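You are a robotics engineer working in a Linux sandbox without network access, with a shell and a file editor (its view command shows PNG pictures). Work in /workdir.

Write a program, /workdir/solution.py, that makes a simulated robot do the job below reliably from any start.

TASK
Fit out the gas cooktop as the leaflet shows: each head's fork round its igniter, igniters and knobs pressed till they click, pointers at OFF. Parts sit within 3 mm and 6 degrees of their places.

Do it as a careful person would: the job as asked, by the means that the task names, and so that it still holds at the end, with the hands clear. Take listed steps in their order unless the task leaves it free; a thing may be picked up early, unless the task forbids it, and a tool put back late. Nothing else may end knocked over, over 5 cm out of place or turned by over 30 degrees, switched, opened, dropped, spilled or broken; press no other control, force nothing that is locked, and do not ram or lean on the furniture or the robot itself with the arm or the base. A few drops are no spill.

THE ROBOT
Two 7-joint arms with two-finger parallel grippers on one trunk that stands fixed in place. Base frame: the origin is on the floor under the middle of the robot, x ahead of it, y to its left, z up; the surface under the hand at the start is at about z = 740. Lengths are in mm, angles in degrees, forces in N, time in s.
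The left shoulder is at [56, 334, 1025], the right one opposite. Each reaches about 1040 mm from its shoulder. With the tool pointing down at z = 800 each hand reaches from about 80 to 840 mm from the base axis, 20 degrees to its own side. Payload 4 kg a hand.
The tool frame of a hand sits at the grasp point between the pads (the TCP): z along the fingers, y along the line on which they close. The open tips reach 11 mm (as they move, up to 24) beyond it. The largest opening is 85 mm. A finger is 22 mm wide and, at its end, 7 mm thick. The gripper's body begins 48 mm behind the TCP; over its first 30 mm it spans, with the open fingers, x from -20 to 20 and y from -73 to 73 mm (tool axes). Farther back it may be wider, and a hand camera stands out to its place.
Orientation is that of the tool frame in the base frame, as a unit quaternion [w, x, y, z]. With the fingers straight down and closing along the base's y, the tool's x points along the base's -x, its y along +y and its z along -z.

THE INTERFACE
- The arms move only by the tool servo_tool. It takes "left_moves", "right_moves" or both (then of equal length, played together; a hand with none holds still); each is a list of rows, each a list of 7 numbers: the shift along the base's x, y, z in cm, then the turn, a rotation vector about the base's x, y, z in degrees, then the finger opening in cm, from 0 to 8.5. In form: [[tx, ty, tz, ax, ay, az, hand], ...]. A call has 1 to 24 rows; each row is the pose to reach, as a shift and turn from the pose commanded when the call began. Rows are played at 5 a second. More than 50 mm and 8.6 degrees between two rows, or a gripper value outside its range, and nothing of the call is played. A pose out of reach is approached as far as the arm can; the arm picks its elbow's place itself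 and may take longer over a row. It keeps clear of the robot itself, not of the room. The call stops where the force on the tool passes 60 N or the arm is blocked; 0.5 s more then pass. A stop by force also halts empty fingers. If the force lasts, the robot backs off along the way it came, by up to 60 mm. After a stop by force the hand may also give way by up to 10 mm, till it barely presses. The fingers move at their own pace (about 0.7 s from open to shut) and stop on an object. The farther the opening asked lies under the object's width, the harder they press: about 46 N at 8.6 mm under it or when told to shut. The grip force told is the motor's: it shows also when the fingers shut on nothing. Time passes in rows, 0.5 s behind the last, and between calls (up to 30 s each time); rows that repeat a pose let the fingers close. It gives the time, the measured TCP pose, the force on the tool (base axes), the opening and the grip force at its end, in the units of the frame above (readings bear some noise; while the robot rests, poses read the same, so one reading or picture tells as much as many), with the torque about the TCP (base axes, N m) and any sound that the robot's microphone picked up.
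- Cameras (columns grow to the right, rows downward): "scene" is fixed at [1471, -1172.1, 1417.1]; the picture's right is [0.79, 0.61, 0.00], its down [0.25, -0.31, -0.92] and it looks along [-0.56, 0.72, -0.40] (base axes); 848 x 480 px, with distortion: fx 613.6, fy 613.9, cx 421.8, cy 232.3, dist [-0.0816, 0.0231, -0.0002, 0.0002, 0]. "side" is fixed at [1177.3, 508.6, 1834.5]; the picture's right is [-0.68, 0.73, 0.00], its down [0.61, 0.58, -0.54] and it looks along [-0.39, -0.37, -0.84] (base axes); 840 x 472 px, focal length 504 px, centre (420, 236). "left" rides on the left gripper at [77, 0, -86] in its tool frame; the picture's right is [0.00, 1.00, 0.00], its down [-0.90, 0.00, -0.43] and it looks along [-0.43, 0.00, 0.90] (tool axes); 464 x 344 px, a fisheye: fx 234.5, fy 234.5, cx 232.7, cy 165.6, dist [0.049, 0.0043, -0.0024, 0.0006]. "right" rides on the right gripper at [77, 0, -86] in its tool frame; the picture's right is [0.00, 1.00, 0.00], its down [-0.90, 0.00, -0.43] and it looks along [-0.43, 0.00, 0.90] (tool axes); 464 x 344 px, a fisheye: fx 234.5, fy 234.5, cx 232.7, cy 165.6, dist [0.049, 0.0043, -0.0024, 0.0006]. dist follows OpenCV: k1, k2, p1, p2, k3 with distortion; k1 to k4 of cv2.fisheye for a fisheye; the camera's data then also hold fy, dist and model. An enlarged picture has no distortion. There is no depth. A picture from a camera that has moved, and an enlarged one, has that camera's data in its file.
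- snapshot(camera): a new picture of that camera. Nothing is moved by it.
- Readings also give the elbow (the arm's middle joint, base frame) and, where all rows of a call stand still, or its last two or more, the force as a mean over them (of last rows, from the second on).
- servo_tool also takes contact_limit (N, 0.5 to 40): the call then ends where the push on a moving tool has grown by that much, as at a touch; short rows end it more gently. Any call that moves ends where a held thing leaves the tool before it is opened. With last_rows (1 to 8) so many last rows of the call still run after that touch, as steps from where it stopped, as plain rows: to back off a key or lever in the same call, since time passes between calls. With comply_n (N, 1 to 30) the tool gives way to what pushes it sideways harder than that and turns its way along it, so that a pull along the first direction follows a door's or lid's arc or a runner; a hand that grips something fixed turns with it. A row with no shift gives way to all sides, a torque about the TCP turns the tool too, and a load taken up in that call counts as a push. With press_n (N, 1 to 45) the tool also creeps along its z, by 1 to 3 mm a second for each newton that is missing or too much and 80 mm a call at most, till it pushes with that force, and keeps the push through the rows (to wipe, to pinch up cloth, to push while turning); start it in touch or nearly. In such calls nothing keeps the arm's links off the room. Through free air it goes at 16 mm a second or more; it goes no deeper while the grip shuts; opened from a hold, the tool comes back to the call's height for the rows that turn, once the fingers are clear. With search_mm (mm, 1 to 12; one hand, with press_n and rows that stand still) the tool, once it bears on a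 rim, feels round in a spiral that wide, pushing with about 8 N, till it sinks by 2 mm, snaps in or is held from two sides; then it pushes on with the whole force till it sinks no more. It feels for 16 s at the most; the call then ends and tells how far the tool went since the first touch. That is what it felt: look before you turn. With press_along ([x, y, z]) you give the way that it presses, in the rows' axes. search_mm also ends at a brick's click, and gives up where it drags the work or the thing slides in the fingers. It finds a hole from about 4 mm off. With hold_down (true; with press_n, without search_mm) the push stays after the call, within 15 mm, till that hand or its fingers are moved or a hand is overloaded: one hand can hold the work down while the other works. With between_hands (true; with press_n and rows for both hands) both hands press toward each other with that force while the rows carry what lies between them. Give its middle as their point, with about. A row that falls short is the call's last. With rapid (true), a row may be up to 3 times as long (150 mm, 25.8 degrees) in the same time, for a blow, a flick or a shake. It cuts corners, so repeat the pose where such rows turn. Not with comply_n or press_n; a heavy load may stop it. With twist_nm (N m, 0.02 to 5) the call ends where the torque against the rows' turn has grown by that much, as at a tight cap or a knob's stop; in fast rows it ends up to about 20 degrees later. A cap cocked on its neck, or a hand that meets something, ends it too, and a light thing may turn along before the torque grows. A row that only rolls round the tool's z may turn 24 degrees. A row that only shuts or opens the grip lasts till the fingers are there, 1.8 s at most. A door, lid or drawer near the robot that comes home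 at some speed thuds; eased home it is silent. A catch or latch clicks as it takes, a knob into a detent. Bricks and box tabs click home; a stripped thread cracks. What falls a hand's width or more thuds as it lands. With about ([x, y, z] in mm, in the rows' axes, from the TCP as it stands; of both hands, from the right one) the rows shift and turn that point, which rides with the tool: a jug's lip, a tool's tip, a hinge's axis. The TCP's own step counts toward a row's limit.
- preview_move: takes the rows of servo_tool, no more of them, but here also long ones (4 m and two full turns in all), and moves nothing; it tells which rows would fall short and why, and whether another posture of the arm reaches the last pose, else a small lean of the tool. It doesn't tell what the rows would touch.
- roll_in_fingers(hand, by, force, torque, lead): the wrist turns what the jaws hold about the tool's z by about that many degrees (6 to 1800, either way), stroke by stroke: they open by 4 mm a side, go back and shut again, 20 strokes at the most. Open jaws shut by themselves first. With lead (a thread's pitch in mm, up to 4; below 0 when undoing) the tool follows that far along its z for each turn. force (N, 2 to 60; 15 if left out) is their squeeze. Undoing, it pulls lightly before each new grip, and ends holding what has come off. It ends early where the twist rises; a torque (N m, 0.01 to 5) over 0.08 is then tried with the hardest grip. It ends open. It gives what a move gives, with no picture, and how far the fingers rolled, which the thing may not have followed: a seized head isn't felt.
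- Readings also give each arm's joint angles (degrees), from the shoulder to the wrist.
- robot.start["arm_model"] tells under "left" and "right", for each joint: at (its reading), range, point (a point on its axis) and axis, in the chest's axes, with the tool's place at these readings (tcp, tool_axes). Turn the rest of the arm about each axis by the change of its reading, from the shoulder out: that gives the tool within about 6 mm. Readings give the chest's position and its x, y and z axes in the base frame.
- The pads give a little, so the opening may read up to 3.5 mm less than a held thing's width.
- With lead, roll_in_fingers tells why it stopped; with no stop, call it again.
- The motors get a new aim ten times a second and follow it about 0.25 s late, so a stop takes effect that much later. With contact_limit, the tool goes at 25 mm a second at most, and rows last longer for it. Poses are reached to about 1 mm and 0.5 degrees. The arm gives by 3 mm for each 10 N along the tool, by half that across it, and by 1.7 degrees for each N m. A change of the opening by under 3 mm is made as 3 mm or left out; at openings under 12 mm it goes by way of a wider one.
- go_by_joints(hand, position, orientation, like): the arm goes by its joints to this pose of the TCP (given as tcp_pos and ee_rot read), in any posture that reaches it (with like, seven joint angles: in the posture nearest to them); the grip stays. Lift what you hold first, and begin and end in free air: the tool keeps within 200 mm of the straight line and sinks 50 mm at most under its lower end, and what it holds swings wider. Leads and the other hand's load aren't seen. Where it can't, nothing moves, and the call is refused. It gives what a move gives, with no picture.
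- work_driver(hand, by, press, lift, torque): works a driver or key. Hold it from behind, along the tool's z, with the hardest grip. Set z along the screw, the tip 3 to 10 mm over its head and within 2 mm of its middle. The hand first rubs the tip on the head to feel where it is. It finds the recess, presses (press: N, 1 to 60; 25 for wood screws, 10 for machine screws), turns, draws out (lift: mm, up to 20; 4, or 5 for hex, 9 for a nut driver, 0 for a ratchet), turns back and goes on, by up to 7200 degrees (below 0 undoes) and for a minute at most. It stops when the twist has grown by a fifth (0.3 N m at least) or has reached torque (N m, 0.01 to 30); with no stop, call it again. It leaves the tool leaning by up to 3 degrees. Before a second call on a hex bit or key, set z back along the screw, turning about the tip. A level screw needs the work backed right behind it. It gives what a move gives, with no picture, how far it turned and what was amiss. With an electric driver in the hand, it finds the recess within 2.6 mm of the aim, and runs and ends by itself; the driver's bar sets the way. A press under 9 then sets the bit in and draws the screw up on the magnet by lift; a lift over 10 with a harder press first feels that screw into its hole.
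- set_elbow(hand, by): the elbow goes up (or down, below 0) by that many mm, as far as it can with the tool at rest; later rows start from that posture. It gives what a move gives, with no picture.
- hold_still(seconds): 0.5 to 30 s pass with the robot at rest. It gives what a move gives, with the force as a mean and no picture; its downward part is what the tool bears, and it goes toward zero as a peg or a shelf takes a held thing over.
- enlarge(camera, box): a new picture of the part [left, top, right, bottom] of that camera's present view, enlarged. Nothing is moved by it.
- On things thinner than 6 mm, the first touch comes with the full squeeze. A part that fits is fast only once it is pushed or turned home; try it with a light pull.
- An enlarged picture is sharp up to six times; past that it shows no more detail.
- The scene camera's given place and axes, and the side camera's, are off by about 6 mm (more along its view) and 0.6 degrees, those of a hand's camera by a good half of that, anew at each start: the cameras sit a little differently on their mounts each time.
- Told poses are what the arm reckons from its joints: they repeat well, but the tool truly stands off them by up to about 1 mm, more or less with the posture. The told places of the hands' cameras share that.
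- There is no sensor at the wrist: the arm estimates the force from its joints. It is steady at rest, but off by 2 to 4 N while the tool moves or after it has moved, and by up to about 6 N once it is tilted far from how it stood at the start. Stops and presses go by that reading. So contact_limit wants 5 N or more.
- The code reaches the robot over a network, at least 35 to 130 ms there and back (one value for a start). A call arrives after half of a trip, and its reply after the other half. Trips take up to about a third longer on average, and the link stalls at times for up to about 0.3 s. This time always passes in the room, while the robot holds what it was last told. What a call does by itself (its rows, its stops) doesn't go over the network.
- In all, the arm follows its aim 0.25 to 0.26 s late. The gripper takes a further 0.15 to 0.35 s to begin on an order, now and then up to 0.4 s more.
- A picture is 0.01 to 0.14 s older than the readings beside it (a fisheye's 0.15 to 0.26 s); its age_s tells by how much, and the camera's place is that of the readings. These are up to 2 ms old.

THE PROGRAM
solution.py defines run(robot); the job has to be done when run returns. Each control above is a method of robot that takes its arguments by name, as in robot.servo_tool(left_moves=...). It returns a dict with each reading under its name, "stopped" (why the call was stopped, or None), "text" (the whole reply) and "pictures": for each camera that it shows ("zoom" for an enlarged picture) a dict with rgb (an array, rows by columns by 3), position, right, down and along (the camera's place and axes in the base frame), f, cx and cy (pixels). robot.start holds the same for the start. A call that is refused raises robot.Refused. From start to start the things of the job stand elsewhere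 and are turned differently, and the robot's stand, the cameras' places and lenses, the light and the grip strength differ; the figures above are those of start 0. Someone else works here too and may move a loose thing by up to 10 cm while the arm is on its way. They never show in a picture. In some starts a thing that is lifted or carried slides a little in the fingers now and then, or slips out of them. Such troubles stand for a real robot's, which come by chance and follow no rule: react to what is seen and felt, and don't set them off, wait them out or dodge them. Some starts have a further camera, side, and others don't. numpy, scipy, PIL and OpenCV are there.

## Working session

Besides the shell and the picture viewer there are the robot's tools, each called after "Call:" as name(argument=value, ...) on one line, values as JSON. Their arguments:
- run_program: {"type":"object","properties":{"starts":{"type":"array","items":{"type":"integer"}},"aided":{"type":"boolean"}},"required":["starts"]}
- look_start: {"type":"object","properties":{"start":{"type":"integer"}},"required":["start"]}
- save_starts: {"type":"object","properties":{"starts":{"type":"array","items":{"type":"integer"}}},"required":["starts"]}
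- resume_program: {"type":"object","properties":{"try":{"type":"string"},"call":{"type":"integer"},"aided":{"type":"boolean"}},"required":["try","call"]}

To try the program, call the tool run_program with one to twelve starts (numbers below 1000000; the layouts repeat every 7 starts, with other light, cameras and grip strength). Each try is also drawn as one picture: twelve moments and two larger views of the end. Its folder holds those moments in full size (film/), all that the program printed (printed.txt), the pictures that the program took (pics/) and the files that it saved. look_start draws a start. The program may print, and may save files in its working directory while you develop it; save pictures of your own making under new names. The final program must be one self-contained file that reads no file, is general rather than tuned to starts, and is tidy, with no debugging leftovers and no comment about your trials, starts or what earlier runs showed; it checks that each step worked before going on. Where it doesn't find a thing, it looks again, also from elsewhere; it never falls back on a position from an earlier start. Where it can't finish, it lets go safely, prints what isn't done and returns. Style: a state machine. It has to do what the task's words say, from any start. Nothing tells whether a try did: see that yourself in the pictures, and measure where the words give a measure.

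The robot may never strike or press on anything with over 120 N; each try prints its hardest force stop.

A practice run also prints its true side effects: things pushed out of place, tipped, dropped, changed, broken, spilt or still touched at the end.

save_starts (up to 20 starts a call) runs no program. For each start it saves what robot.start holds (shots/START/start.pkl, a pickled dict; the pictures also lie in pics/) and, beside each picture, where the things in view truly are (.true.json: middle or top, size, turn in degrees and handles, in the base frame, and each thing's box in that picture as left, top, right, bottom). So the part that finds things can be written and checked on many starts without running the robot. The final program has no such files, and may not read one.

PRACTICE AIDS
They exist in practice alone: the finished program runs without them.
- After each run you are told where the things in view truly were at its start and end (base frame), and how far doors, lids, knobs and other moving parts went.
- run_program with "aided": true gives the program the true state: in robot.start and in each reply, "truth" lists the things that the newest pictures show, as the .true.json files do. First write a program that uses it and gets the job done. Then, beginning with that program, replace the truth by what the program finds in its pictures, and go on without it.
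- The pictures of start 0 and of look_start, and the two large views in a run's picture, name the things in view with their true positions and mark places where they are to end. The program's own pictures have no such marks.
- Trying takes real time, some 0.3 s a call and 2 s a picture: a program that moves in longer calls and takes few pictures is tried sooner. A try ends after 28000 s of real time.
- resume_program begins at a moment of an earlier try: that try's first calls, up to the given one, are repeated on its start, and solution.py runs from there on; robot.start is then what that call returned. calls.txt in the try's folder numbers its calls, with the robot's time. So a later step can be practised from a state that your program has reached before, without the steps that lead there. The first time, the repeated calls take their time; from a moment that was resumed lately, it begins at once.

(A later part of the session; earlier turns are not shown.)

View /workdir/runs/009_start0/film.png

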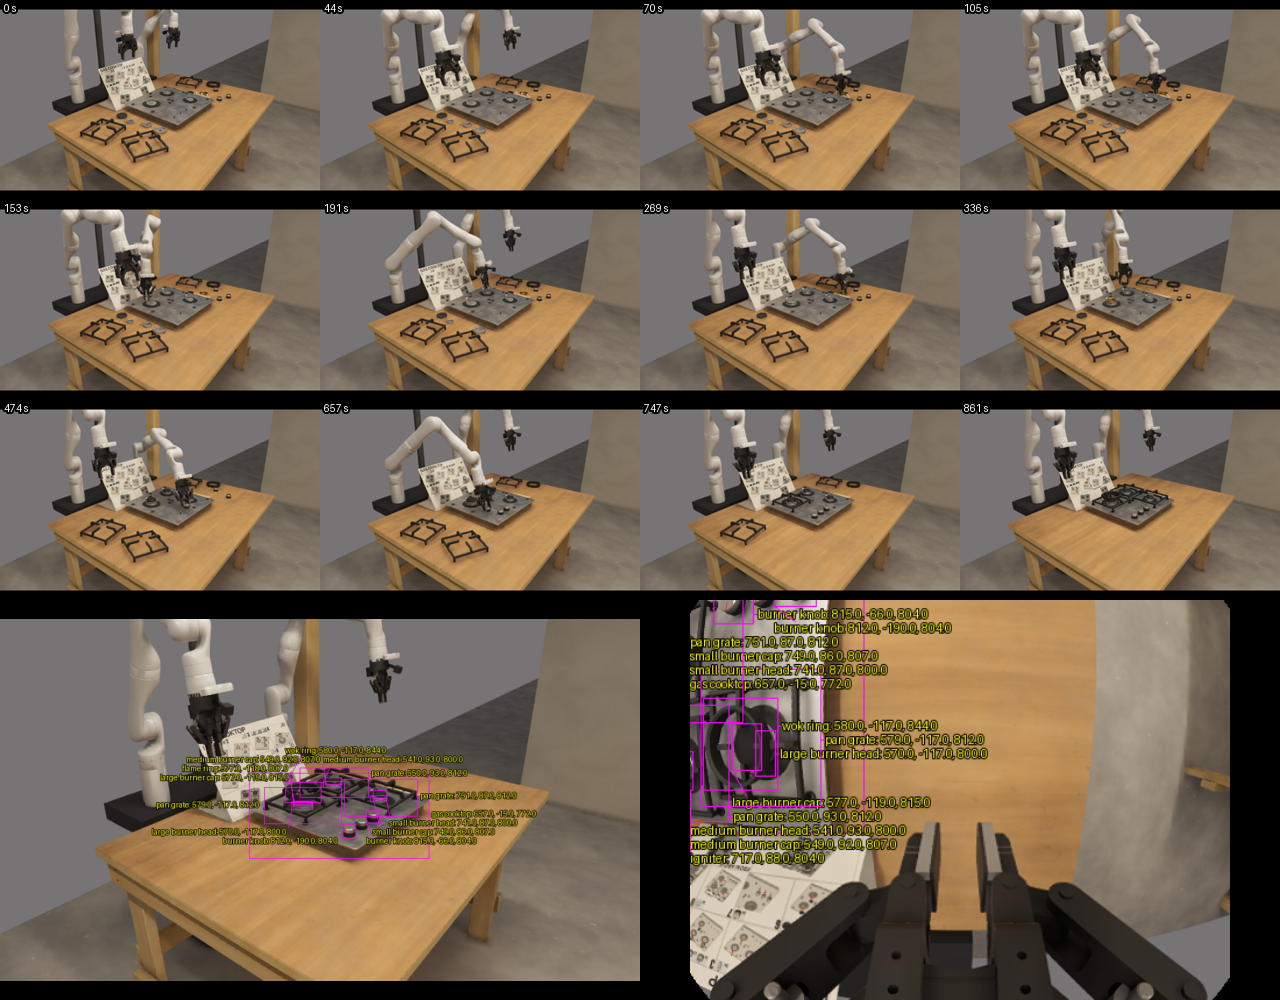

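```bash
cd /workdir && wc runs/009_start0/log.txt && grep -E "RESULT|APPROACH|lost|PUT_BACK|SEARCH|leaflet|FINISH" runs/009_start0/log.txt
```

```text
  796 16441 82048 runs/009_start0/log.txt
   leaflet [400.47  -6.56 740.94  86.28   0.  ] table 740.9357227570875
SEARCH t=32 real=21
   lost: []
APPROACH t=58 real=58 small igniter igniter left cost 0.0
   RESULT small igniter OK click [-0.4  0.1  0.3 -0.   0.2]
APPROACH t=93 real=83 medium igniter igniter left cost 0.0
   RESULT medium igniter OK click [-0.4  0.1  0.9  0.3  0.1]
APPROACH t=126 real=104 large igniter igniter left cost 0.0
   RESULT large igniter OK click [ 0.3 -0.5  1.3 -0.3  1.1]
APPROACH t=162 real=130 medium head medium head right cost 0.4
   RESULT medium head OK  [0.7 0.5 0.7 0.1 1.7]
APPROACH t=198 real=156 large head large head right cost 0.6
   RESULT large head OK  [ 0.2  0.8 -0.3 -0.3  0.6]
APPROACH t=229 real=184 small head small head right cost 2.9
   RESULT small head OK  [-0.2 -0.2 -0.5 -0.5  0.8]
APPROACH t=259 real=209 flame ring flame ring left cost 1.7
   RESULT flame ring OK  [-0.1  0.1 -0.  -0.1  0.9]
APPROACH t=297 real=237 medium cap medium cap left cost 0.8
PUT_BACK t=313 real=247
SEARCH t=316 real=249
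   lost: []
APPROACH t=318 real=252 medium cap medium cap left cost 0.8
   RESULT medium cap OK  [-2.5 -2.2  3.4  1.3  3.2]
APPROACH t=365 real=312 large cap large cap right cost 1.2
   RESULT large cap OK  [-1.4  1.1 -1.  -0.1  2.3]
APPROACH t=398 real=338 small cap small cap left cost 2.0
   RESULT small cap OK  [-1.6  0.3  3.1  3.   0.5]
APPROACH t=450 real=418 small knob knob left cost 1.9
   RESULT small knob OK  [-0.4 -0.5  3.4 -1.   1.3]
APPROACH t=508 real=527 relay knob left cost 4.9
   RESULT relay OK  [-0.3  0.  -0.1 -0.   0.2]
APPROACH t=548 real=568 medium knob knob right cost 0.5
   RESULT medium knob OK click [ 0.2 -0.1  2.9  0.   0.3]
APPROACH t=604 real=639 relay knob left cost 5.8
   RESULT relay OK  [-0.  -0.4 -0.3 -0.2  0.4]
APPROACH t=640 real=669 large knob knob right cost 0.4
   RESULT large knob OK  [-2.4 -0.   0.2 -3.5  3.7]
APPROACH t=711 real=826 large grate grate right cost 0.3
   RESULT large grate OK  [ 0.6 -0.8 -0.4  0.1  0.2]
APPROACH t=743 real=855 small grate grate left cost 0.3
   RESULT small grate OK  [ 0.8 -0.2 -0.2  0.1  0.1]
APPROACH t=777 real=886 medium grate grate right cost 0.6
   RESULT medium grate OK  [-0.4 -0.3 -0.4  0.1  0. ]
APPROACH t=815 real=916 wok ring wok ring left cost 0.1
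   RESULT wok ring OK  [ 0.3  0.4 -0.8 -0.3  0.1]
FINISH t=855 real=946
```

```bash
cd /workdir && L=runs/009_start0/log.txt; sed -n '/APPROACH t=58 /,/RESULT small ign/p' $L | cut -c1-210;  sed -n '/APPROACH t=297/,/RESULT medium cap/p' $L | cut -c1-230
```

```text
APPROACH t=58 real=58 small igniter igniter left cost 0.0
   #51 64.0 l n12  [736.9 273.7 850.8] h-5 t10 err [-0.   0.1  0.8] 0.4 F [ 0.2  0.6 -1. ] w 21.6 0.0 q [ 59.  24.  59. -13.]   
      fit41 igniter v[37] q0.94 [738.7 274.9 745.4   0.    0. ] | vs truth [-1.3 -0.1 -1.1] yaw 0.0 tilt 0
GRASP t=64 real=60
   #53 65.6 l n5  [737.  275.6 810.8] h-5 t10 err [0.9 0.5 1.4] 0.3 F [ 1.4  1.  -0.7] w 21.6 0.0 q [ 61.  26.  55. -14.]   
   #54 67.0 l n4  [736.3 275.2 809.4] h-5 t10 err [ 0.2  0.1 -0. ] 0.3 F [ 0.3  1.2 -0.7] w 21.6 0.0 q [ 62.  26.  55. -15.]   
   #55 68.9 l n7 {'contact_limit': 8} [736.2 274.7 781.3] h-5 t10 err [ 0.1 -0.4 -0.1] 0.4 F [1.2 0.2 0.5] w 21.6 0.0 q [ 63.  27.  51. -15.]   
   #56 70.0 l n1  [736.2 274.7 781.4] h-5 t10 err [0.  0.  0.1] 0.0 F [1.2 0.  0.9] w 12.4 46.0 q [ 63.  27.  51. -15.]   
   #57 72.5 l n9  [735.7 275.6 801.6] h-5 t10 err [-0.4  0.5  0.2] 0.3 F [-0.5 -0.6 -2.5] w 12.4 46.2 q [ 62.  26.  54. -15.]   
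      fit42 igniter v[38] q0.98 [738.6 274.9 766.6   0.6   0.4] | vs truth [-0.4  0.  -0.9] yaw -0.4 tilt 0
      held True [ 0.63 -0.08  1.76 -0.23 -0.18  0.31]
CARRY t=72 real=65
   #59 75.7 l n13  [695.4  97.5 860.9] h-22 t10 err [ 0.6 -0.2  0.2] 0.3 F [-0.6  0.7 -1.5] w 12.4 45.8 q [ 59.  27.  61. -13.]   
      fit43 igniter v[39] q0.95 [698.1  96.1 826.  -16.6   0.1] | vs truth [-0.9  0.1 -0.5] yaw -0.6 tilt 0
      held True [ 0.64 -0.1   1.94 -0.17 -0.03  0.31]
      fit44 cooktop v[40, 41] q0.95 [656.2 -15.1 785.3  88.4   0. ] | vs truth [-0.8 -0.1 -0.7] yaw 0.4 tilt 0
ALIGN t=76 real=69
   #63 78.0 l n7  [713.4  89.9 834.4] h-22 t10 err [0.3 0.5 0.6] 0.1 F [-1.  -0.4  0.6] w 12.4 45.5 q [ 55.  27.  61. -12.]   
   #64 79.3 l n4  [712.8  89.3 834.5] h-22 t10 err [-0.3 -0.1  0.7] 0.1 F [-0.4  0.   0.6] w 12.4 45.3 q [ 55.  27.  61. -12.]   
   #65 80.7 l n4  [712.7  89.2 833.3] h-22 t10 err [-0.4 -0.2 -0.5] 0.1 F [-0.4 -0.2 -0.9] w 12.4 45.9 q [ 55.  27.  61. -12.]   
   #66 82.0 l n4  [713.7  89.3 834. ] h-22 t10 err [ 0.6 -0.1  0.2] 0.1 F [ 0.4 -0.2 -0.8] w 12.4 46.2 q [ 54.  27.  61. -12.]   
      fit45 igniter v[42] q0.93 [716.4  88.  799.  -16.6   0.1] | vs truth [-0.6  0.  -0.5] yaw -0.6 tilt 0
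      held True [ 0.66 -0.13  1.92 -0.21 -0.09  0.31]
SEAT_PART t=82 real=74
   #68 84.0 l n7 {'contact_limit': 8} [713.7  89.6 822.9] h-22 t10 err [0.5 0.2 3.5] 0.3 F [-1.  -1.1  3.5] w 12.4 45.9 q [ 54.  28.  60. -12.]   
   #69 85.0 l n2  [713.7  89.5 822.9] h-22 t10 err [ 0.  -0.1  2.5] 0.1 F [-2.4 -0.3  6. ] w 12.4 46.1 q [ 54.  28.  60. -12.]   
   #70 85.9 l n2  [713.6  89.5 822.8] h-22 t10 err [-0.1  0.   2.4] 0.3 F [-4.8  0.6 10. ] w 12.4 46.1 q [ 55.  28.  60. -12.]   
   #71 86.9 l n2  [713.6  89.6 822.7] h-22 t10 err [0.  0.1 2.4] 0.1 F [-5.9  1.1 12.7] w 12.4 45.4 q [ 55.  28.  60. -12.]   
   #72 87.8 l n2  [713.6  89.6 822.7] h-22 t10 err [0.  0.  2.5] 0.1 F [-7.5  1.9 16.4] w 12.4 45.7 q [ 55.  28.  60. -13.]   
   #73 88.7 l n2  [713.2  89.7 821.7] h-22 t10 err [-0.4  0.1  1.5] 0.1 F [-9.8  3.6 18.2] w 12.4 46.0 q [ 55.  28.  59. -13.] snap  
   #74 89.7 l n2  [713.3  89.7 821.8] h-22 t10 err [  0.1   0.  -10.7] 0.3 F [-2.   0.5  3. ] w 12.4 46.2 q [ 55.  28.  60. -12.]   
RELEASE t=90 real=80
   #75 91.2 l n1  [713.2  89.8 821.7] h-22 t10 err [-0.1  0.1 -0.1] 0.1 F [-0.5 -0.1 -0.6] w 21.9 0.1 q [ 56.  28.  59. -12.]   
   #76 93.4 l n8  [713.7  89.6 888.7] h-22 t10 err [ 0.5 -0.2 -3. ] 0.4 F [ 1.2  1.5 -3.2] w 21.9 0.1 q [ 50.  26.  68. -10.]   
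CHECK t=93 real=81
      fit46 igniter v[43] q0.90 [715.8  88.4 787.  -16.6   0.2] | vs truth [-1.2  0.4 -0.5] yaw -0.6 tilt 0
   RESULT small igniter OK click [-0.4  0.1  0.3 -0.   0.2]
APPROACH t=297 real=237 medium cap medium cap left cost 0.8
   #219 301.4 l n16  [632.9 284.1 835.7] h-5 t10 err [ 0.7 -0.4  0.9] 0.2 F [-1.1 -1.4 -1. ] w 65.3 0.1 q [ 87.  23.  43. -17.]   
      fit83 medium cap v[85] q0.89 [634.2 284.3 739.5  90.    0. ] | vs truth [-0.8  0.3  0. ] yaw -0.0 tilt 0
GRASP t=301 real=240
   #221 303.1 l n5  [633.  284.2 779.7] h-5 t10 err [ 0.7 -0.3  0.5] 0.2 F [ 1.  -0.6 -1.5] w 65.3 0.1 q [ 90.  25.  36. -19.]   
   #222 304.4 l n4  [632.  284.9 779.5] h-5 t10 err [-0.3  0.4  0.3] 0.2 F [ 0.9  0.1 -1.3] w 65.3 0.1 q [ 90.  25.  36. -19.]   
   #223 305.8 l n4  [632.5 284.5 779. ] h-5 t10 err [ 0.2  0.  -0.2] 0.4 F [-0.2  2.4 -1.5] w 65.3 0.1 q [ 90.  25.  35. -19.]   
   #224 307.1 l n4 {'contact_limit': 8} [632.3 284.8 763.7] h-5 t10 err [-0.   0.3 -0.5] 0.2 F [-0.2 -0.2 -1.2] w 65.3 0.1 q [ 90.  25.  34. -19.]   
   #225 309.0 l n1  [632.4 284.7 764.1] h-5 t10 err [ 0.1 -0.1  0.4] 0.0 F [ 0.  -0.1 -1.1] w 54.7 45.6 q [ 90.  25.  34. -19.]   
   #226 311.3 l n9  [632.1 284.2 784. ] h-5 t10 err [-0.2 -0.3 -0.2] 0.2 F [ 1.2  1.3 -3.4] w 54.7 45.5 q [ 90.  24.  36. -19.]   
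      fit84 medium cap v[86] q0.89 [633.5 283.7 759.   90.    0.3] | vs truth [-0.5 -0.3 -0.5] yaw 0.0 tilt 0
      held True [-0.06 -0.17  0.44 -0.31  0.   -0.04]
CARRY t=311 real=246
   #228 312.7 l n15  [623.9 272.1 817.9] h-7 t10 err [113.9 157.6 -43.7] 20.1 F [ 1.1 -0.7 -1.2] w 42.8 1.1 q [ 90.  23.  40. -18.]  stopped in row 4 (left hand): the held thing left the tool; the commanded pose is now the measure
      held False [-0.06 -0.17  0.44 -0.31  0.   -0.04]
PUT_BACK t=313 real=247
   #229 314.2 l n1  [624.  272.2 818. ] h-6 t10 err [0.1 0.1 0.1] 0.1 F [ 0.2 -0.2 -1.1] w 65.3 0.0 q [ 90.  23.  39. -18.]   
   #230 316.0 l n6  [623.8 271.8 888.2] h-6 t10 err [-0.2 -0.4  0.2] 0.0 F [ 0.1  0.7 -0.7] w 65.3 0.0 q [ 86.  20.  49. -14.]   
SEARCH t=316 real=249
   #231 317.9 l n7  [633.3 284.1 990.3] h-5 t5 err [-0.2  0.4 -0.6] 0.4 F [ 0.5 -0.4 -0.8] w 85.2 0.1 q [ 67.  16.  73. -10.]   
      fit85 small cap v[87] q0.63 [484.2 268.2 740.9  90.    0. ] | vs truth [0.2 0.2 1.4] yaw -2.0 tilt 0
      fit86 knob v[87] q0.88 [764.9 463.9 739.6  64.2   0. ] | vs truth [-138.1   69.9    0.1] yaw -21.8 tilt 0
      fit87 rack v[87] q0.71 [739.6 274.2 737.7   0.1   0. ] 
      fit88 medium cap v[88] q1.00 [632.4 284.3 740.2  90.    0. ] | vs truth [-0.6  0.3  0.7] yaw -1.0 tilt 0
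   lost: []
CHOOSE_MOVE t=318 real=251
APPROACH t=318 real=252 medium cap medium cap left cost 0.8
   #234 321.1 l n8  [630.9 284.5 835.3] h-5 t10 err [0.4 0.  0.4] 0.3 F [-0.3  0.7  0. ] w 65.3 0.1 q [ 88.  22.  43. -16.]   
      fit89 medium cap v[89] q0.90 [632.7 284.2 739.7  90.    0. ] | vs truth [-0.3  0.2  0.2] yaw -1.0 tilt 0
GRASP t=321 real=253
   #236 322.7 l n5  [631.3 284.1 780.4] h-5 t10 err [ 0.5 -0.3  1.1] 0.3 F [-1.1  1.1  0.1] w 65.3 0.0 q [ 90.  23.  36. -18.]   
   #237 324.1 l n4  [631.3 284.  779.6] h-5 t10 err [ 0.5 -0.4  0.3] 0.3 F [ 0.3  0.9 -0.2] w 65.3 0.0 q [ 90.  24.  35. -18.]   
   #238 325.4 l n4  [630.4 285.1 779.3] h-5 t10 err [-0.4  0.7 -0. ] 0.3 F [ 0.5 -0.1 -1.5] w 65.3 0.0 q [ 90.  23.  35. -18.]   
   #239 326.8 l n4  [631.3 284.4 779.3] h-5 t10 err [ 0.5  0.  -0. ] 0.3 F [1.4 0.1 0. ] w 65.3 0.1 q [ 90.  24.  35. -18.]   
   #240 328.3 l n5 {'contact_limit': 8} [630.6 284.1 764.5] h-5 t10 err [-0.2 -0.3  0.2] 0.3 F [ 0.3  0.7 -0.7] w 65.3 0.0 q [ 90.  24.  34. -18.]   
   #241 330.1 l n1  [630.6 284.1 764.6] h-5 t10 err [0.  0.  0.1] 0.1 F [ 0.6  0.7 -0.7] w 55.3 45.4 q [ 90.  24.  34. -18.]   
   #242 332.3 l n8  [630.7 284.7 783.5] h-5 t10 err [-0.1  0.3 -0.8] 0.4 F [ 0.3 -0.7 -2.4] w 55.3 45.4 q [ 91.  23.  35. -18.]   
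      fit90 medium cap v[90] q0.85 [632.6 284.  758.3  90.    1. ] | vs truth [-0.5  0.1 -1.2] yaw -0.0 tilt 1
      held True [-0.11 -0.58  0.24 -0.44  0.17 -0.05]
CARRY t=332 real=261
   #244 336.0 l n15  [510.1 115.1 862.5] h-27 t9 err [0.5 0.5 0.7] 0.4 F [ 1.2  0.3 -1.6] w 54.7 44.7 q [101.  24.  40. -19.]   
      fit91 medium cap v[91] q0.70 [513.2 113.1 836.8  68.4   1.9] | vs truth [ 1.4 -0.8  1.3] yaw 0.4 tilt 0
      held True [ 0.09 -2.4  -0.39  0.37  1.48 -0.03]
      fit92 medium head v[92] q0.92 [548.8  93.7 793.6  88.8   1.7] | vs truth [-0.5 -0.  -1.1] yaw 0.8 tilt 1
ALIGN t=336 real=265
   #247 338.6 l n9  [545.6  94.7 836.5] h-27 t10 err [ 0.9 -0.1  0.9] 0.5 F [ 0.3  1.  -0.1] w 54.7 44.6 q [ 95.  28.  40. -23.]   
   #248 339.9 l n4  [544.4  94.9 836. ] h-26 t11 err [-0.3  0.1  0.4] 0.5 F [ 2.   1.2 -0.4] w 54.7 44.9 q [ 96.  28.  39. -23.]   
   #249 341.2 l n4  [544.8  94.5 835.1] h-26 t10 err [ 0.1 -0.3 -0.5] 0.4 F [ 1.7  0.8 -2. ] w 54.7 44.7 q [ 96.  28.  40. -24.]   
   #250 342.6 l n4  [544.4  95.4 835.8] h-27 t10 err [-0.3  0.6  0.2] 0.4 F [ 1.3  2.4 -1. ] w 54.7 45.2 q [ 95.  28.  40. -22.]   
      fit93 medium cap v[93] q0.77 [548.4  94.2 810.3  68.4   0.8] | vs truth [ 1.4 -0.7  0.8] yaw 0.4 tilt 2
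      held True [ 0.19 -2.54 -0.07  0.    2.2  -0.02]
SEAT_PART t=343 real=270
   #252 344.3 l n6 {'contact_limit': 8} [545.8  94.6 828.3] h-26 t10 err [1.2 0.1 4.5] 0.6 F [1.6 0.7 0.4] w 54.7 44.5 q [ 96.  28.  38. -24.]  stopped in row 5 (left hand): the force on the tool changed by as much as was asked; t
   #253 361.4 l n3 {'press_n': 10, 'press_along': [0, 0, -1], 'search_mm': 4} [546.7  91.9 828.1] h-25 t10 err [ 0.9 -2.7 -0.2] 1.1 F [7.5 8.4 6.2] w 54.7 44.8 q [ 95.  27.  39. -24.]   ['the left tool went since the first touch: 
RELEASE t=361 real=307
   #254 363.0 l n1  [546.4  92.2 828.1] h-25 t10 err [-0.3  0.3  0. ] 0.1 F [ 1.1 -0.7  0.3] w 65.3 0.1 q [ 95.  27.  39. -24.]   
   #255 365.1 l n8  [540.3  84.7 894.4] h-25 t10 err [-6.1 -7.5 -3.7] 0.6 F [-0.1  0.6 -0.8] w 65.3 0.0 q [ 91.  23.  48. -20.]   
CHECK t=365 real=311
      fit94 medium cap v[94] q0.54 [550.2  90.7 804.   70.    3.2] | vs truth [ 1.5 -1.5  3.5] yaw 0.0 tilt 0
   RESULT medium cap OK  [-2.5 -2.2  3.4  1.3  3.2]
```

```bash
cd /workdir && L=runs/009_start0/log.txt; sed -n '/APPROACH t=450/,/RESULT small knob/p' $L | sed -n '/ALIGN/,$p' | cut -c1-330;  sed -n '/APPROACH t=548/,/RESULT medium knob/p' $L | sed -n '/ALIGN/,$p'| cut -c1-330; sed -n '/APPROACH t=640/,/RESULT large knob/p' $L | sed -n '/CARRY/,$p'| cut -c1-330
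```

```text
ALIGN t=472 real=436
   #314 474.5 l n8  [807.3 -61.4 836.7] h-25 t30 err [1.1 0.3 1.3] 0.1 F [-0.9  0.2 -0.6] w 35.2 44.8 q [38. 13. 45. -8.]   
   #315 475.8 l n4  [806.1 -62.2 835.1] h-25 t30 err [-0.1 -0.5 -0.3] 0.1 F [ 0.1 -0.1 -0.1] w 35.2 45.1 q [39. 13. 45. -8.]   
   #316 477.2 l n4  [806.1 -62.2 835. ] h-25 t30 err [-0.1 -0.5 -0.4] 0.1 F [ 0.1  0.1 -0.2] w 35.2 44.7 q [39. 13. 45. -8.]   
   #317 478.5 l n4  [806.  -61.  835.6] h-25 t29 err [-0.2  0.7  0.2] 0.7 F [ 1.2  0.8 -1.8] w 35.2 44.9 q [38. 12. 46. -8.]   
      fit111 knob v[112] q0.98 [813.2 -64.8 807.2  88.6   0.5] | vs truth [-0.7  0.1 -1.3] yaw -0.4 tilt 1
      held True [-0.64 -1.36  0.62 -0.35 -0.   -1.41]
SEAT_PART t=478 real=444
   #319 481.1 l n10 {'contact_limit': 8} [807.5 -61.8 818.5] h-25 t30 err [ 1.3 -0.1  5.6] 0.4 F [-2.2  0.5  4.3] w 35.2 45.4 q [39. 12. 43. -8.]   
   #320 482.1 l n2  [807.5 -61.7 818.5] h-25 t30 err [0.  0.1 2.5] 0.0 F [-4.   1.5  7.3] w 35.2 44.8 q [39. 12. 43. -8.]   
   #321 483.0 l n2  [807.5 -61.7 818.5] h-25 t30 err [0.  0.  2.5] 0.2 F [-5.3  2.1  9.4] w 35.2 44.7 q [40. 12. 43. -8.]   
   #322 484.0 l n2  [807.5 -61.7 818.4] h-25 t30 err [0.  0.  2.4] 0.2 F [-6.8  3.  12.1] w 35.2 45.4 q [40. 12. 42. -8.]   
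   #323 484.9 l n2  [807.4 -61.7 818.4] h-25 t30 err [-0.1  0.   2.5] 0.0 F [-8.   3.4 14. ] w 35.2 45.3 q [40. 12. 42. -8.]   
   #324 485.9 l n2  [807.4 -61.8 818.3] h-25 t30 err [ 0.  -0.1  2.4] 0.2 F [-10.2   4.9  17. ] w 35.2 44.8 q [40. 13. 42. -8.]   
   #325 486.8 l n2  [807.4 -61.8 818.3] h-25 t30 err [0.  0.  2.5] 0.1 F [-11.4   5.7  18.5] w 35.2 44.9 q [40. 13. 42. -8.]   
   #326 487.8 l n2  [807.4 -61.8 818.2] h-25 t31 err [0.  0.  2.4] 0.3 F [-13.6   7.1  21.8] w 35.2 45.3 q [41. 13. 41. -8.]   
   #327 488.7 l n2  [807.4 -61.8 818.1] h-25 t31 err [0.  0.  2.4] 0.1 F [-15.2   7.8  23.8] w 35.2 45.0 q [41. 13. 41. -8.]   
   #328 489.6 l n2  [807.4 -61.8 818. ] h-25 t31 err [0.  0.  2.4] 0.2 F [-16.1   8.4  25.5] w 35.2 45.3 q [41. 13. 41. -8.]   
   #329 490.6 l n2  [807.2 -61.9 818. ] h-25 t31 err [-0.2 -0.1  2.5] 0.1 F [-18.2   9.5  28.1] w 35.2 44.8 q [41. 13. 40. -9.]   
   #330 491.5 l n2  [807.2 -61.9 817.8] h-25 t31 err [0.  0.  2.3] 0.2 F [-18.3   8.8  29.4] w 35.2 44.9 q [42. 13. 40. -9.]   
   #331 492.5 l n2  [808.3 -62.2 815.9] h-25 t31 err [ 1.1 -0.3  0.6] 0.3 F [-18.4   8.6  30.5] w 35.2 45.5 q [42. 13. 39. -9.]   
   #332 493.4 l n2  [808.8 -62.4 815.1] h-25 t32 err [ 0.5 -0.2  1.7] 0.1 F [-17.3   9.2  31.9] w 35.2 45.8 q [42. 13. 39. -9.]   
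   #333 494.4 l n2  [810.5 -63.2 811.5] h-25 t32 err [ 1.7 -0.8 -1.1] 0.3 F [-14.3   6.3  30.3] w 35.2 45.5 q [41. 13. 39. -9.]   
   #334 495.3 l n2  [810.5 -63.2 811.5] h-25 t32 err [0.  0.  2.5] 0.2 F [-14.5   6.2  32.4] w 35.2 45.3 q [41. 13. 39. -9.]   
   #335 496.8 l n2  [810.5 -63.1 811.5] h-25 t32 err [0.  0.1 2.5] 0.0 F [-5.9  1.   3.5] w 35.2 43.9 q [42. 13. 39. -9.]  stopped in row 2 (left hand): the arm was blocked; the commanded pose is now the measured one ['stops so far: 1']
   #336 504.4 l n3 {'press_n': 30, 'press_along': [0, 0, -1], 'search_mm': 3} [809.7 -62.9 811.5] h-25 t32 err [-0.8  0.2  0. ] 1.0 F [0.4 1.9 0.3] w 35.2 44.8 q [44. 13. 36. -9.]  stopped in row 3 (left hand): it sank and bears again, or is held from two sides; the commanded pose is now the measured one ['the left tool went sin
RELEASE t=504 real=514
   #337 505.5 l n1  [810.6 -63.1 811. ] h-25 t32 err [ 0.9 -0.2 -0.5] 0.0 F [-1.5  0.1 -1.2] w 47.3 0.1 q [44. 13. 36. -9.]   ['stops so far: 1']
   #338 507.6 l n8  [810.3 -63.4 881.2] h-25 t33 err [-0.3 -0.3  0.2] 0.1 F [-0.9 -0.3 -1. ] w 47.3 0.0 q [40. 12. 44. -8.]   ['stops so far: 1']
CHECK t=508 real=518
      fit112 knob v[113] q0.98 [814.7 -66.  790.5  87.3   1.3] | vs truth [-0.6  0.2 -1. ] yaw 0.3 tilt 0
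   RESULT small knob OK  [-0.4 -0.5  3.4 -1.   1.3]
ALIGN t=575 real=586
   #377 577.4 r n8  [ 809.1 -130.   834.4] h27 t20 err [ 0.2 -0.7 -1.7] 0.4 F [0.9 0.6 0.6] w 35.5 46.1 q [45. -6. 53. 17.]   ['stops so far: 1']
   #378 578.8 r n4  [ 808.5 -129.1  836.7] h26 t20 err [-0.4  0.2  0.6] 0.4 F [ 0.9  0.1 -0.2] w 35.5 45.9 q [44. -6. 54. 16.]   ['stops so far: 1']
   #379 580.1 r n4  [ 809.8 -129.4  836.3] h27 t20 err [ 0.9 -0.1  0.2] 0.4 F [ 0.7 -0.4  0.1] w 35.5 45.2 q [44. -6. 55. 17.]   ['stops so far: 1']
   #380 581.4 r n4  [ 808.6 -129.1  836.4] h26 t20 err [-0.3  0.2  0.3] 0.4 F [ 0.7  0.  -0.5] w 35.5 45.2 q [45. -6. 53. 16.]   ['stops so far: 1']
      fit123 knob v[126] q0.96 [ 812.5 -126.   810.2   94.     0.5] | vs truth [ -2.5 -60.1  18.7] yaw 7.0 tilt 0
      held True [-0.15  0.24  1.   -0.14 -0.08  7.48]
   #382 583.3 r n6  [ 808.5 -129.8  834.7] h21 t20 err [-0.2 -1.  -1.2] 0.3 F [-0.6 -0.1  0.2] w 35.5 46.0 q [46. -6. 53. 10.]   ['stops so far: 1']
   #383 584.6 r n4  [ 808.8 -128.4  835.6] h21 t20 err [ 0.1  0.4 -0.3] 0.3 F [-0.1 -1.  -0.2] w 35.5 45.3 q [45. -6. 53. 10.]   ['stops so far: 1']
   #384 585.9 r n4  [ 808.9 -128.5  836.6] h20 t20 err [0.2 0.3 0.7] 0.5 F [-0.4 -1.5 -0.3] w 35.5 45.8 q [46. -6. 52.  9.]   ['stops so far: 1']
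   #385 587.3 r n4  [ 808.7 -130.   835.3] h21 t20 err [ 0.  -1.2 -0.6] 0.3 F [ 1.3 -0.8 -0.5] w 35.5 46.0 q [46. -6. 53. 10.]   ['stops so far: 1']
      fit124 knob v[127] q0.97 [ 812.4 -127.6  808.9   89.5    0.3] | vs truth [ -2.6 -61.5  17.4] yaw 2.5 tilt 0
      held True [-0.17  0.23  0.93 -0.2   0.1   8.64]
SEAT_PART t=587 real=600
   #387 590.0 r n10 {'contact_limit': 8} [ 809.2 -129.5  818.5] h20 t20 err [ 0.5 -0.7  5. ] 0.3 F [ 1.  -0.3  2.2] w 35.5 45.5 q [47. -6. 50.  9.]  stopped in row 10 (right hand): the force on the tool changed by as much as was asked; the commanded pose now lies on the row's line, as far along as the tool got ['stops so far: 1'
   #388 591.0 r n2  [ 809.2 -129.5  818.4] h20 t20 err [0.  0.  2.4] 0.0 F [-0.5 -0.8  5.4] w 35.5 45.1 q [47. -6. 50.  9.]   ['stops so far: 1']
   #389 591.9 r n2  [ 809.2 -129.5  818.3] h20 t20 err [0.  0.  2.4] 0.1 F [-1.7 -1.2  7.4] w 35.5 45.6 q [47. -6. 50.  9.]   ['stops so far: 1']
   #390 592.8 r n2  [ 809.2 -129.5  818.3] h20 t20 err [0.  0.  2.5] 0.0 F [-3.  -1.5  9.6] w 35.5 45.5 q [47. -6. 50.  9.]   ['stops so far: 1']
   #391 593.8 r n2  [ 809.2 -129.5  818.2] h20 t20 err [0.  0.  2.4] 0.1 F [-4.7 -2.  12.9] w 35.2 45.3 q [47. -6. 50.  9.]   ['stops so far: 1']
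   #392 594.7 r n2  [ 809.2 -129.5  818.2] h20 t20 err [0.  0.  2.5] 0.0 F [-5.9 -2.4 15.1] w 35.2 45.5 q [47. -6. 50.  9.]   ['stops so far: 1']
   #393 595.7 r n2  [ 809.2 -129.5  818.1] h20 t20 err [0.  0.  2.4] 0.0 F [-7.6 -2.9 18.2] w 35.2 45.9 q [48. -6. 50.  9.]   ['stops so far: 1']
   #394 596.6 r n2  [ 809.2 -129.5  818.1] h20 t20 err [0.  0.  2.5] 0.1 F [-8.8 -3.3 20.4] w 35.2 45.8 q [48. -6. 49.  9.]   ['stops so far: 1']
   #395 597.5 r n2  [ 809.2 -129.5  818. ] h20 t21 err [0.  0.  2.4] 0.2 F [-10.6  -3.8  23.6] w 35.2 45.1 q [48. -6. 49.  9.]   ['stops so far: 1']
   #396 598.5 r n2  [ 809.2 -129.5  817.8] h20 t21 err [0.  0.  2.3] 0.3 F [-12.5  -4.3  25.9] w 35.2 45.7 q [48. -6. 49.  9.]   ['stops so far: 1']
   #397 599.4 r n2  [ 808.8 -129.3  816.8] h20 t21 err [-0.4  0.2  1.5] 0.2 F [-14.3  -4.   27.9] w 35.2 45.4 q [48. -6. 48.  9.] snap  ['stops so far: 1']
   #398 600.8 r n4  [ 808.9 -129.3  816.9] h20 t20 err [  0.1   0.  -22.7] 0.5 F [0.4 0.1 3.5] w 35.2 44.9 q [48. -6. 49.  9.]   ['stops so far: 1']
RELEASE t=601 real=633
   #399 601.9 r n1  [ 809.1 -129.2  815.8] h20 t20 err [ 0.2  0.1 -1.1] 0.4 F [-0.2 -0.1 -0.5] w 47.3 0.1 q [47. -6. 50.  9.]   ['stops so far: 1']
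   #400 604.1 r n8  [ 809.3 -129.5  886.1] h20 t20 err [ 0.2 -0.3  0.3] 0.0 F [ 1.2 -1.1 -1.2] w 47.3 0.0 q [42. -6. 59.  8.]   ['stops so far: 1']
CHECK t=604 real=636
      fit125 knob v[128] q0.95 [ 813.  -127.   791.    88.3    0.3] | vs truth [ -1.9 -61.   -0.5] yaw 1.3 tilt 0
   RESULT medium knob OK click [ 0.2 -0.1  2.9  0.   0.3]
CARRY t=661 real=685
   #434 663.4 r n8  [ 776.6 -205.2  860.2] h22 t20 err [ 0.7 -1.3 -0.5] 0.2 F [-0.5 -1.  -0.4] w 35.2 45.3 q [61. -0. 46. 15.]   ['stops so far: 1']
      fit134 knob v[138] q0.95 [ 780.4 -202.7  832.8   90.2    0.2] | vs truth [-0.6  0.4  0.3] yaw 0.2 tilt 1
      held True [-0.26  0.33 -0.09  0.04  0.4   8.05]
      fit135 cooktop v[139, 140] q0.92 [655.4 -14.  784.9  88.6   0.2] | vs truth [-1.6  1.  -1.1] yaw 0.6 tilt 0
ALIGN t=663 real=690
   #438 665.8 r n8  [ 807.5 -191.3  834.2] h21 t20 err [ 0.7 -0.6 -1.1] 0.3 F [0.4 0.2 1.5] w 35.2 45.8 q [51. -0. 50. 12.]   ['stops so far: 1']
   #439 667.1 r n4  [ 807.1 -190.3  835.4] h21 t20 err [0.3 0.4 0.1] 0.3 F [ 0.3 -0.6 -0.4] w 35.2 45.4 q [51. -0. 50. 12.]   ['stops so far: 1']
   #440 668.6 r n4  [ 806.1 -191.   835.1] h21 t20 err [-0.7 -0.3 -0.2] 0.3 F [ 0.9  0.5 -0.1] w 35.2 45.9 q [52. -1. 48. 12.]   ['stops so far: 1']
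   #441 669.9 r n4  [ 807.  -190.4  835.8] h21 t20 err [0.2 0.3 0.5] 0.3 F [ 0.4 -0.3 -1.4] w 35.2 45.2 q [52. -1. 49. 12.]   ['stops so far: 1']
      fit136 knob v[141] q0.97 [ 810.9 -187.8  808.5   88.8    0.4] | vs truth [-0.2  0.2  1. ] yaw -0.2 tilt 1
      held True [-0.26  0.32 -0.07 -0.    0.44  8.26]
SEAT_PART t=670 real=697
   #443 672.6 r n11 {'contact_limit': 8} [ 807.1 -191.2  819.3] h20 t20 err [ 0.3 -0.5  6.6] 0.4 F [ 1.2 -0.2  2.4] w 35.2 46.2 q [52. -0. 48. 12.]  stopped in row 10 (right hand): the force on the tool changed by as much as was asked; the commanded pose now lies on the row's line, as far along as the tool got ['stops so far: 1'
   #444 673.6 r n2  [ 807.3 -191.1  819.2] h20 t20 err [0.2 0.1 2.4] 0.2 F [ 0.7 -0.3  4.3] w 35.2 45.7 q [52. -1. 48. 12.]   ['stops so far: 1']
   #445 674.5 r n2  [ 807.3 -191.2  819.2] h20 t20 err [ 0.  -0.1  2.5] 0.0 F [-1.4 -0.7  7.7] w 35.2 45.9 q [52. -1. 48. 12.]   ['stops so far: 1']
   #446 675.5 r n2  [ 807.3 -191.2  819.2] h20 t20 err [0.  0.  2.5] 0.1 F [-2.6 -1.1  9.9] w 35.2 45.8 q [52. -1. 47. 12.]   ['stops so far: 1']
   #447 676.4 r n2  [ 807.2 -191.2  819.1] h20 t20 err [-0.1  0.   2.4] 0.0 F [-4.5 -1.5 13.2] w 35.2 45.6 q [52. -1. 47. 12.]   ['stops so far: 1']
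   #448 677.4 r n2  [ 807.2 -191.2  819.1] h20 t20 err [0.  0.  2.5] 0.1 F [-5.8 -1.7 15.5] w 35.2 46.1 q [52. -1. 47. 12.]   ['stops so far: 1']
   #449 678.3 r n2  [ 807.2 -191.2  819.1] h20 t20 err [0.  0.  2.5] 0.1 F [-7.9 -2.1 18.8] w 35.2 45.5 q [52. -1. 47. 12.]   ['stops so far: 1']
   #450 679.2 r n2  [ 807.2 -191.2  819. ] h20 t20 err [0.  0.  2.4] 0.2 F [-9.4 -2.5 21. ] w 35.2 46.0 q [53. -1. 47. 12.]   ['stops so far: 1']
   #451 680.2 r n2  [ 807.2 -191.2  818.9] h20 t21 err [0.  0.  2.4] 0.2 F [-11.6  -2.9  24.4] w 35.2 46.2 q [53. -1. 46. 12.]   ['stops so far: 1']
   #452 681.1 r n2  [ 807.2 -191.2  818.9] h20 t21 err [0.  0.  2.5] 0.2 F [-12.9  -3.2  26.6] w 35.2 45.7 q [53. -1. 46. 12.]   ['stops so far: 1']
   #453 682.1 r n2  [ 807.2 -191.2  818.8] h20 t21 err [0.  0.  2.4] 0.2 F [-14.7  -3.6  29.9] w 35.2 46.4 q [53. -1. 46. 12.]   ['stops so far: 1']
   #454 683.0 r n2  [ 807.4 -191.5  818.6] h20 t21 err [ 0.2 -0.3  2.3] 0.2 F [-16.3  -4.   32. ] w 35.2 46.0 q [54. -1. 46. 12.]   ['stops so far: 1']
   #455 684.0 r n2  [ 808.2 -191.2  817.3] h20 t21 err [0.8 0.3 1.2] 0.3 F [-16.   -2.7  32.3] w 35.2 45.3 q [54. -1. 45. 12.]   ['stops so far: 1']
   #456 684.9 r n2  [ 808.8 -190.8  816.2] h20 t21 err [0.6 0.4 1.4] 0.0 F [-17.2  -3.3  33.5] w 35.2 46.2 q [54. -1. 45. 12.]   ['stops so far: 1']
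   #457 685.8 r n2  [ 810.7 -190.3  811.7] h20 t21 err [ 1.9  0.5 -2. ] 0.3 F [-10.7  -1.8  29.8] w 35.2 45.9 q [53. -0. 45. 12.]   ['stops so far: 1']
   #458 686.8 r n2  [ 810.7 -190.3  811.7] h20 t21 err [0.  0.  2.5] 0.0 F [-11.2  -2.2  32.3] w 35.2 46.1 q [53. -0. 45. 12.]   ['stops so far: 1']
   #459 687.7 r n2  [ 810.7 -190.3  811.7] h20 t21 err [0.  0.  2.5] 0.0 F [-12.5  -2.4  34.5] w 35.2 45.9 q [53. -0. 45. 12.]   ['stops so far: 1']
   #460 688.7 r n2  [ 810.7 -190.3  811.7] h20 t21 err [0.  0.  2.5] 0.0 F [-14.5  -2.8  38. ] w 35.2 46.2 q [53. -0. 45. 12.]   ['stops so far: 1']
   #461 690.4 r n6  [ 810.  -190.4  811.7] h20 t20 err [ -0.7  -0.1 -34.4] 0.8 F [5.9 0.9 0.4] w 35.2 46.4 q [52. -0. 46. 12.]   ['stops so far: 1']
   #462 707.5 r n3 {'press_n': 30, 'press_along': [0, 0, -1], 'search_mm': 3} [ 811.1 -190.   811.7] h18 t18 err [1.1 0.4 0. ] 3.2 F [-1.8 -0.8  9. ] w 35.2 45.7 q [47.  0. 52.  9.]   ['the right tool went since the first touch: [1.1, 0.5, 0.1]', 'stops so far: 1']
RELEASE t=708 real=821
   #463 709.1 r n1  [ 811.  -190.   811.6] h18 t18 err [-0.1  0.  -0.1] 0.0 F [-0.9 -0.9  0.7] w 47.3 0.1 q [47.  0. 52.  9.]   ['stops so far: 1']
   #464 711.3 r n8  [ 808.2 -190.3  872.7] h18 t17 err [-2.8 -0.3 -8.9] 1.2 F [ 0.2  0.2 -0.3] w 47.3 0.1 q [41.  0. 62.  9.]   ['stops so far: 1']
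CHECK t=711 real=825
      fit137 knob v[142] q0.58 [ 811.1 -191.3  786.6   85.1    3.7] | vs truth [-0.4 -0.7 -4.9] yaw -0.9 tilt 0
   RESULT large knob OK  [-2.4 -0.   0.2 -3.5  3.7]
```

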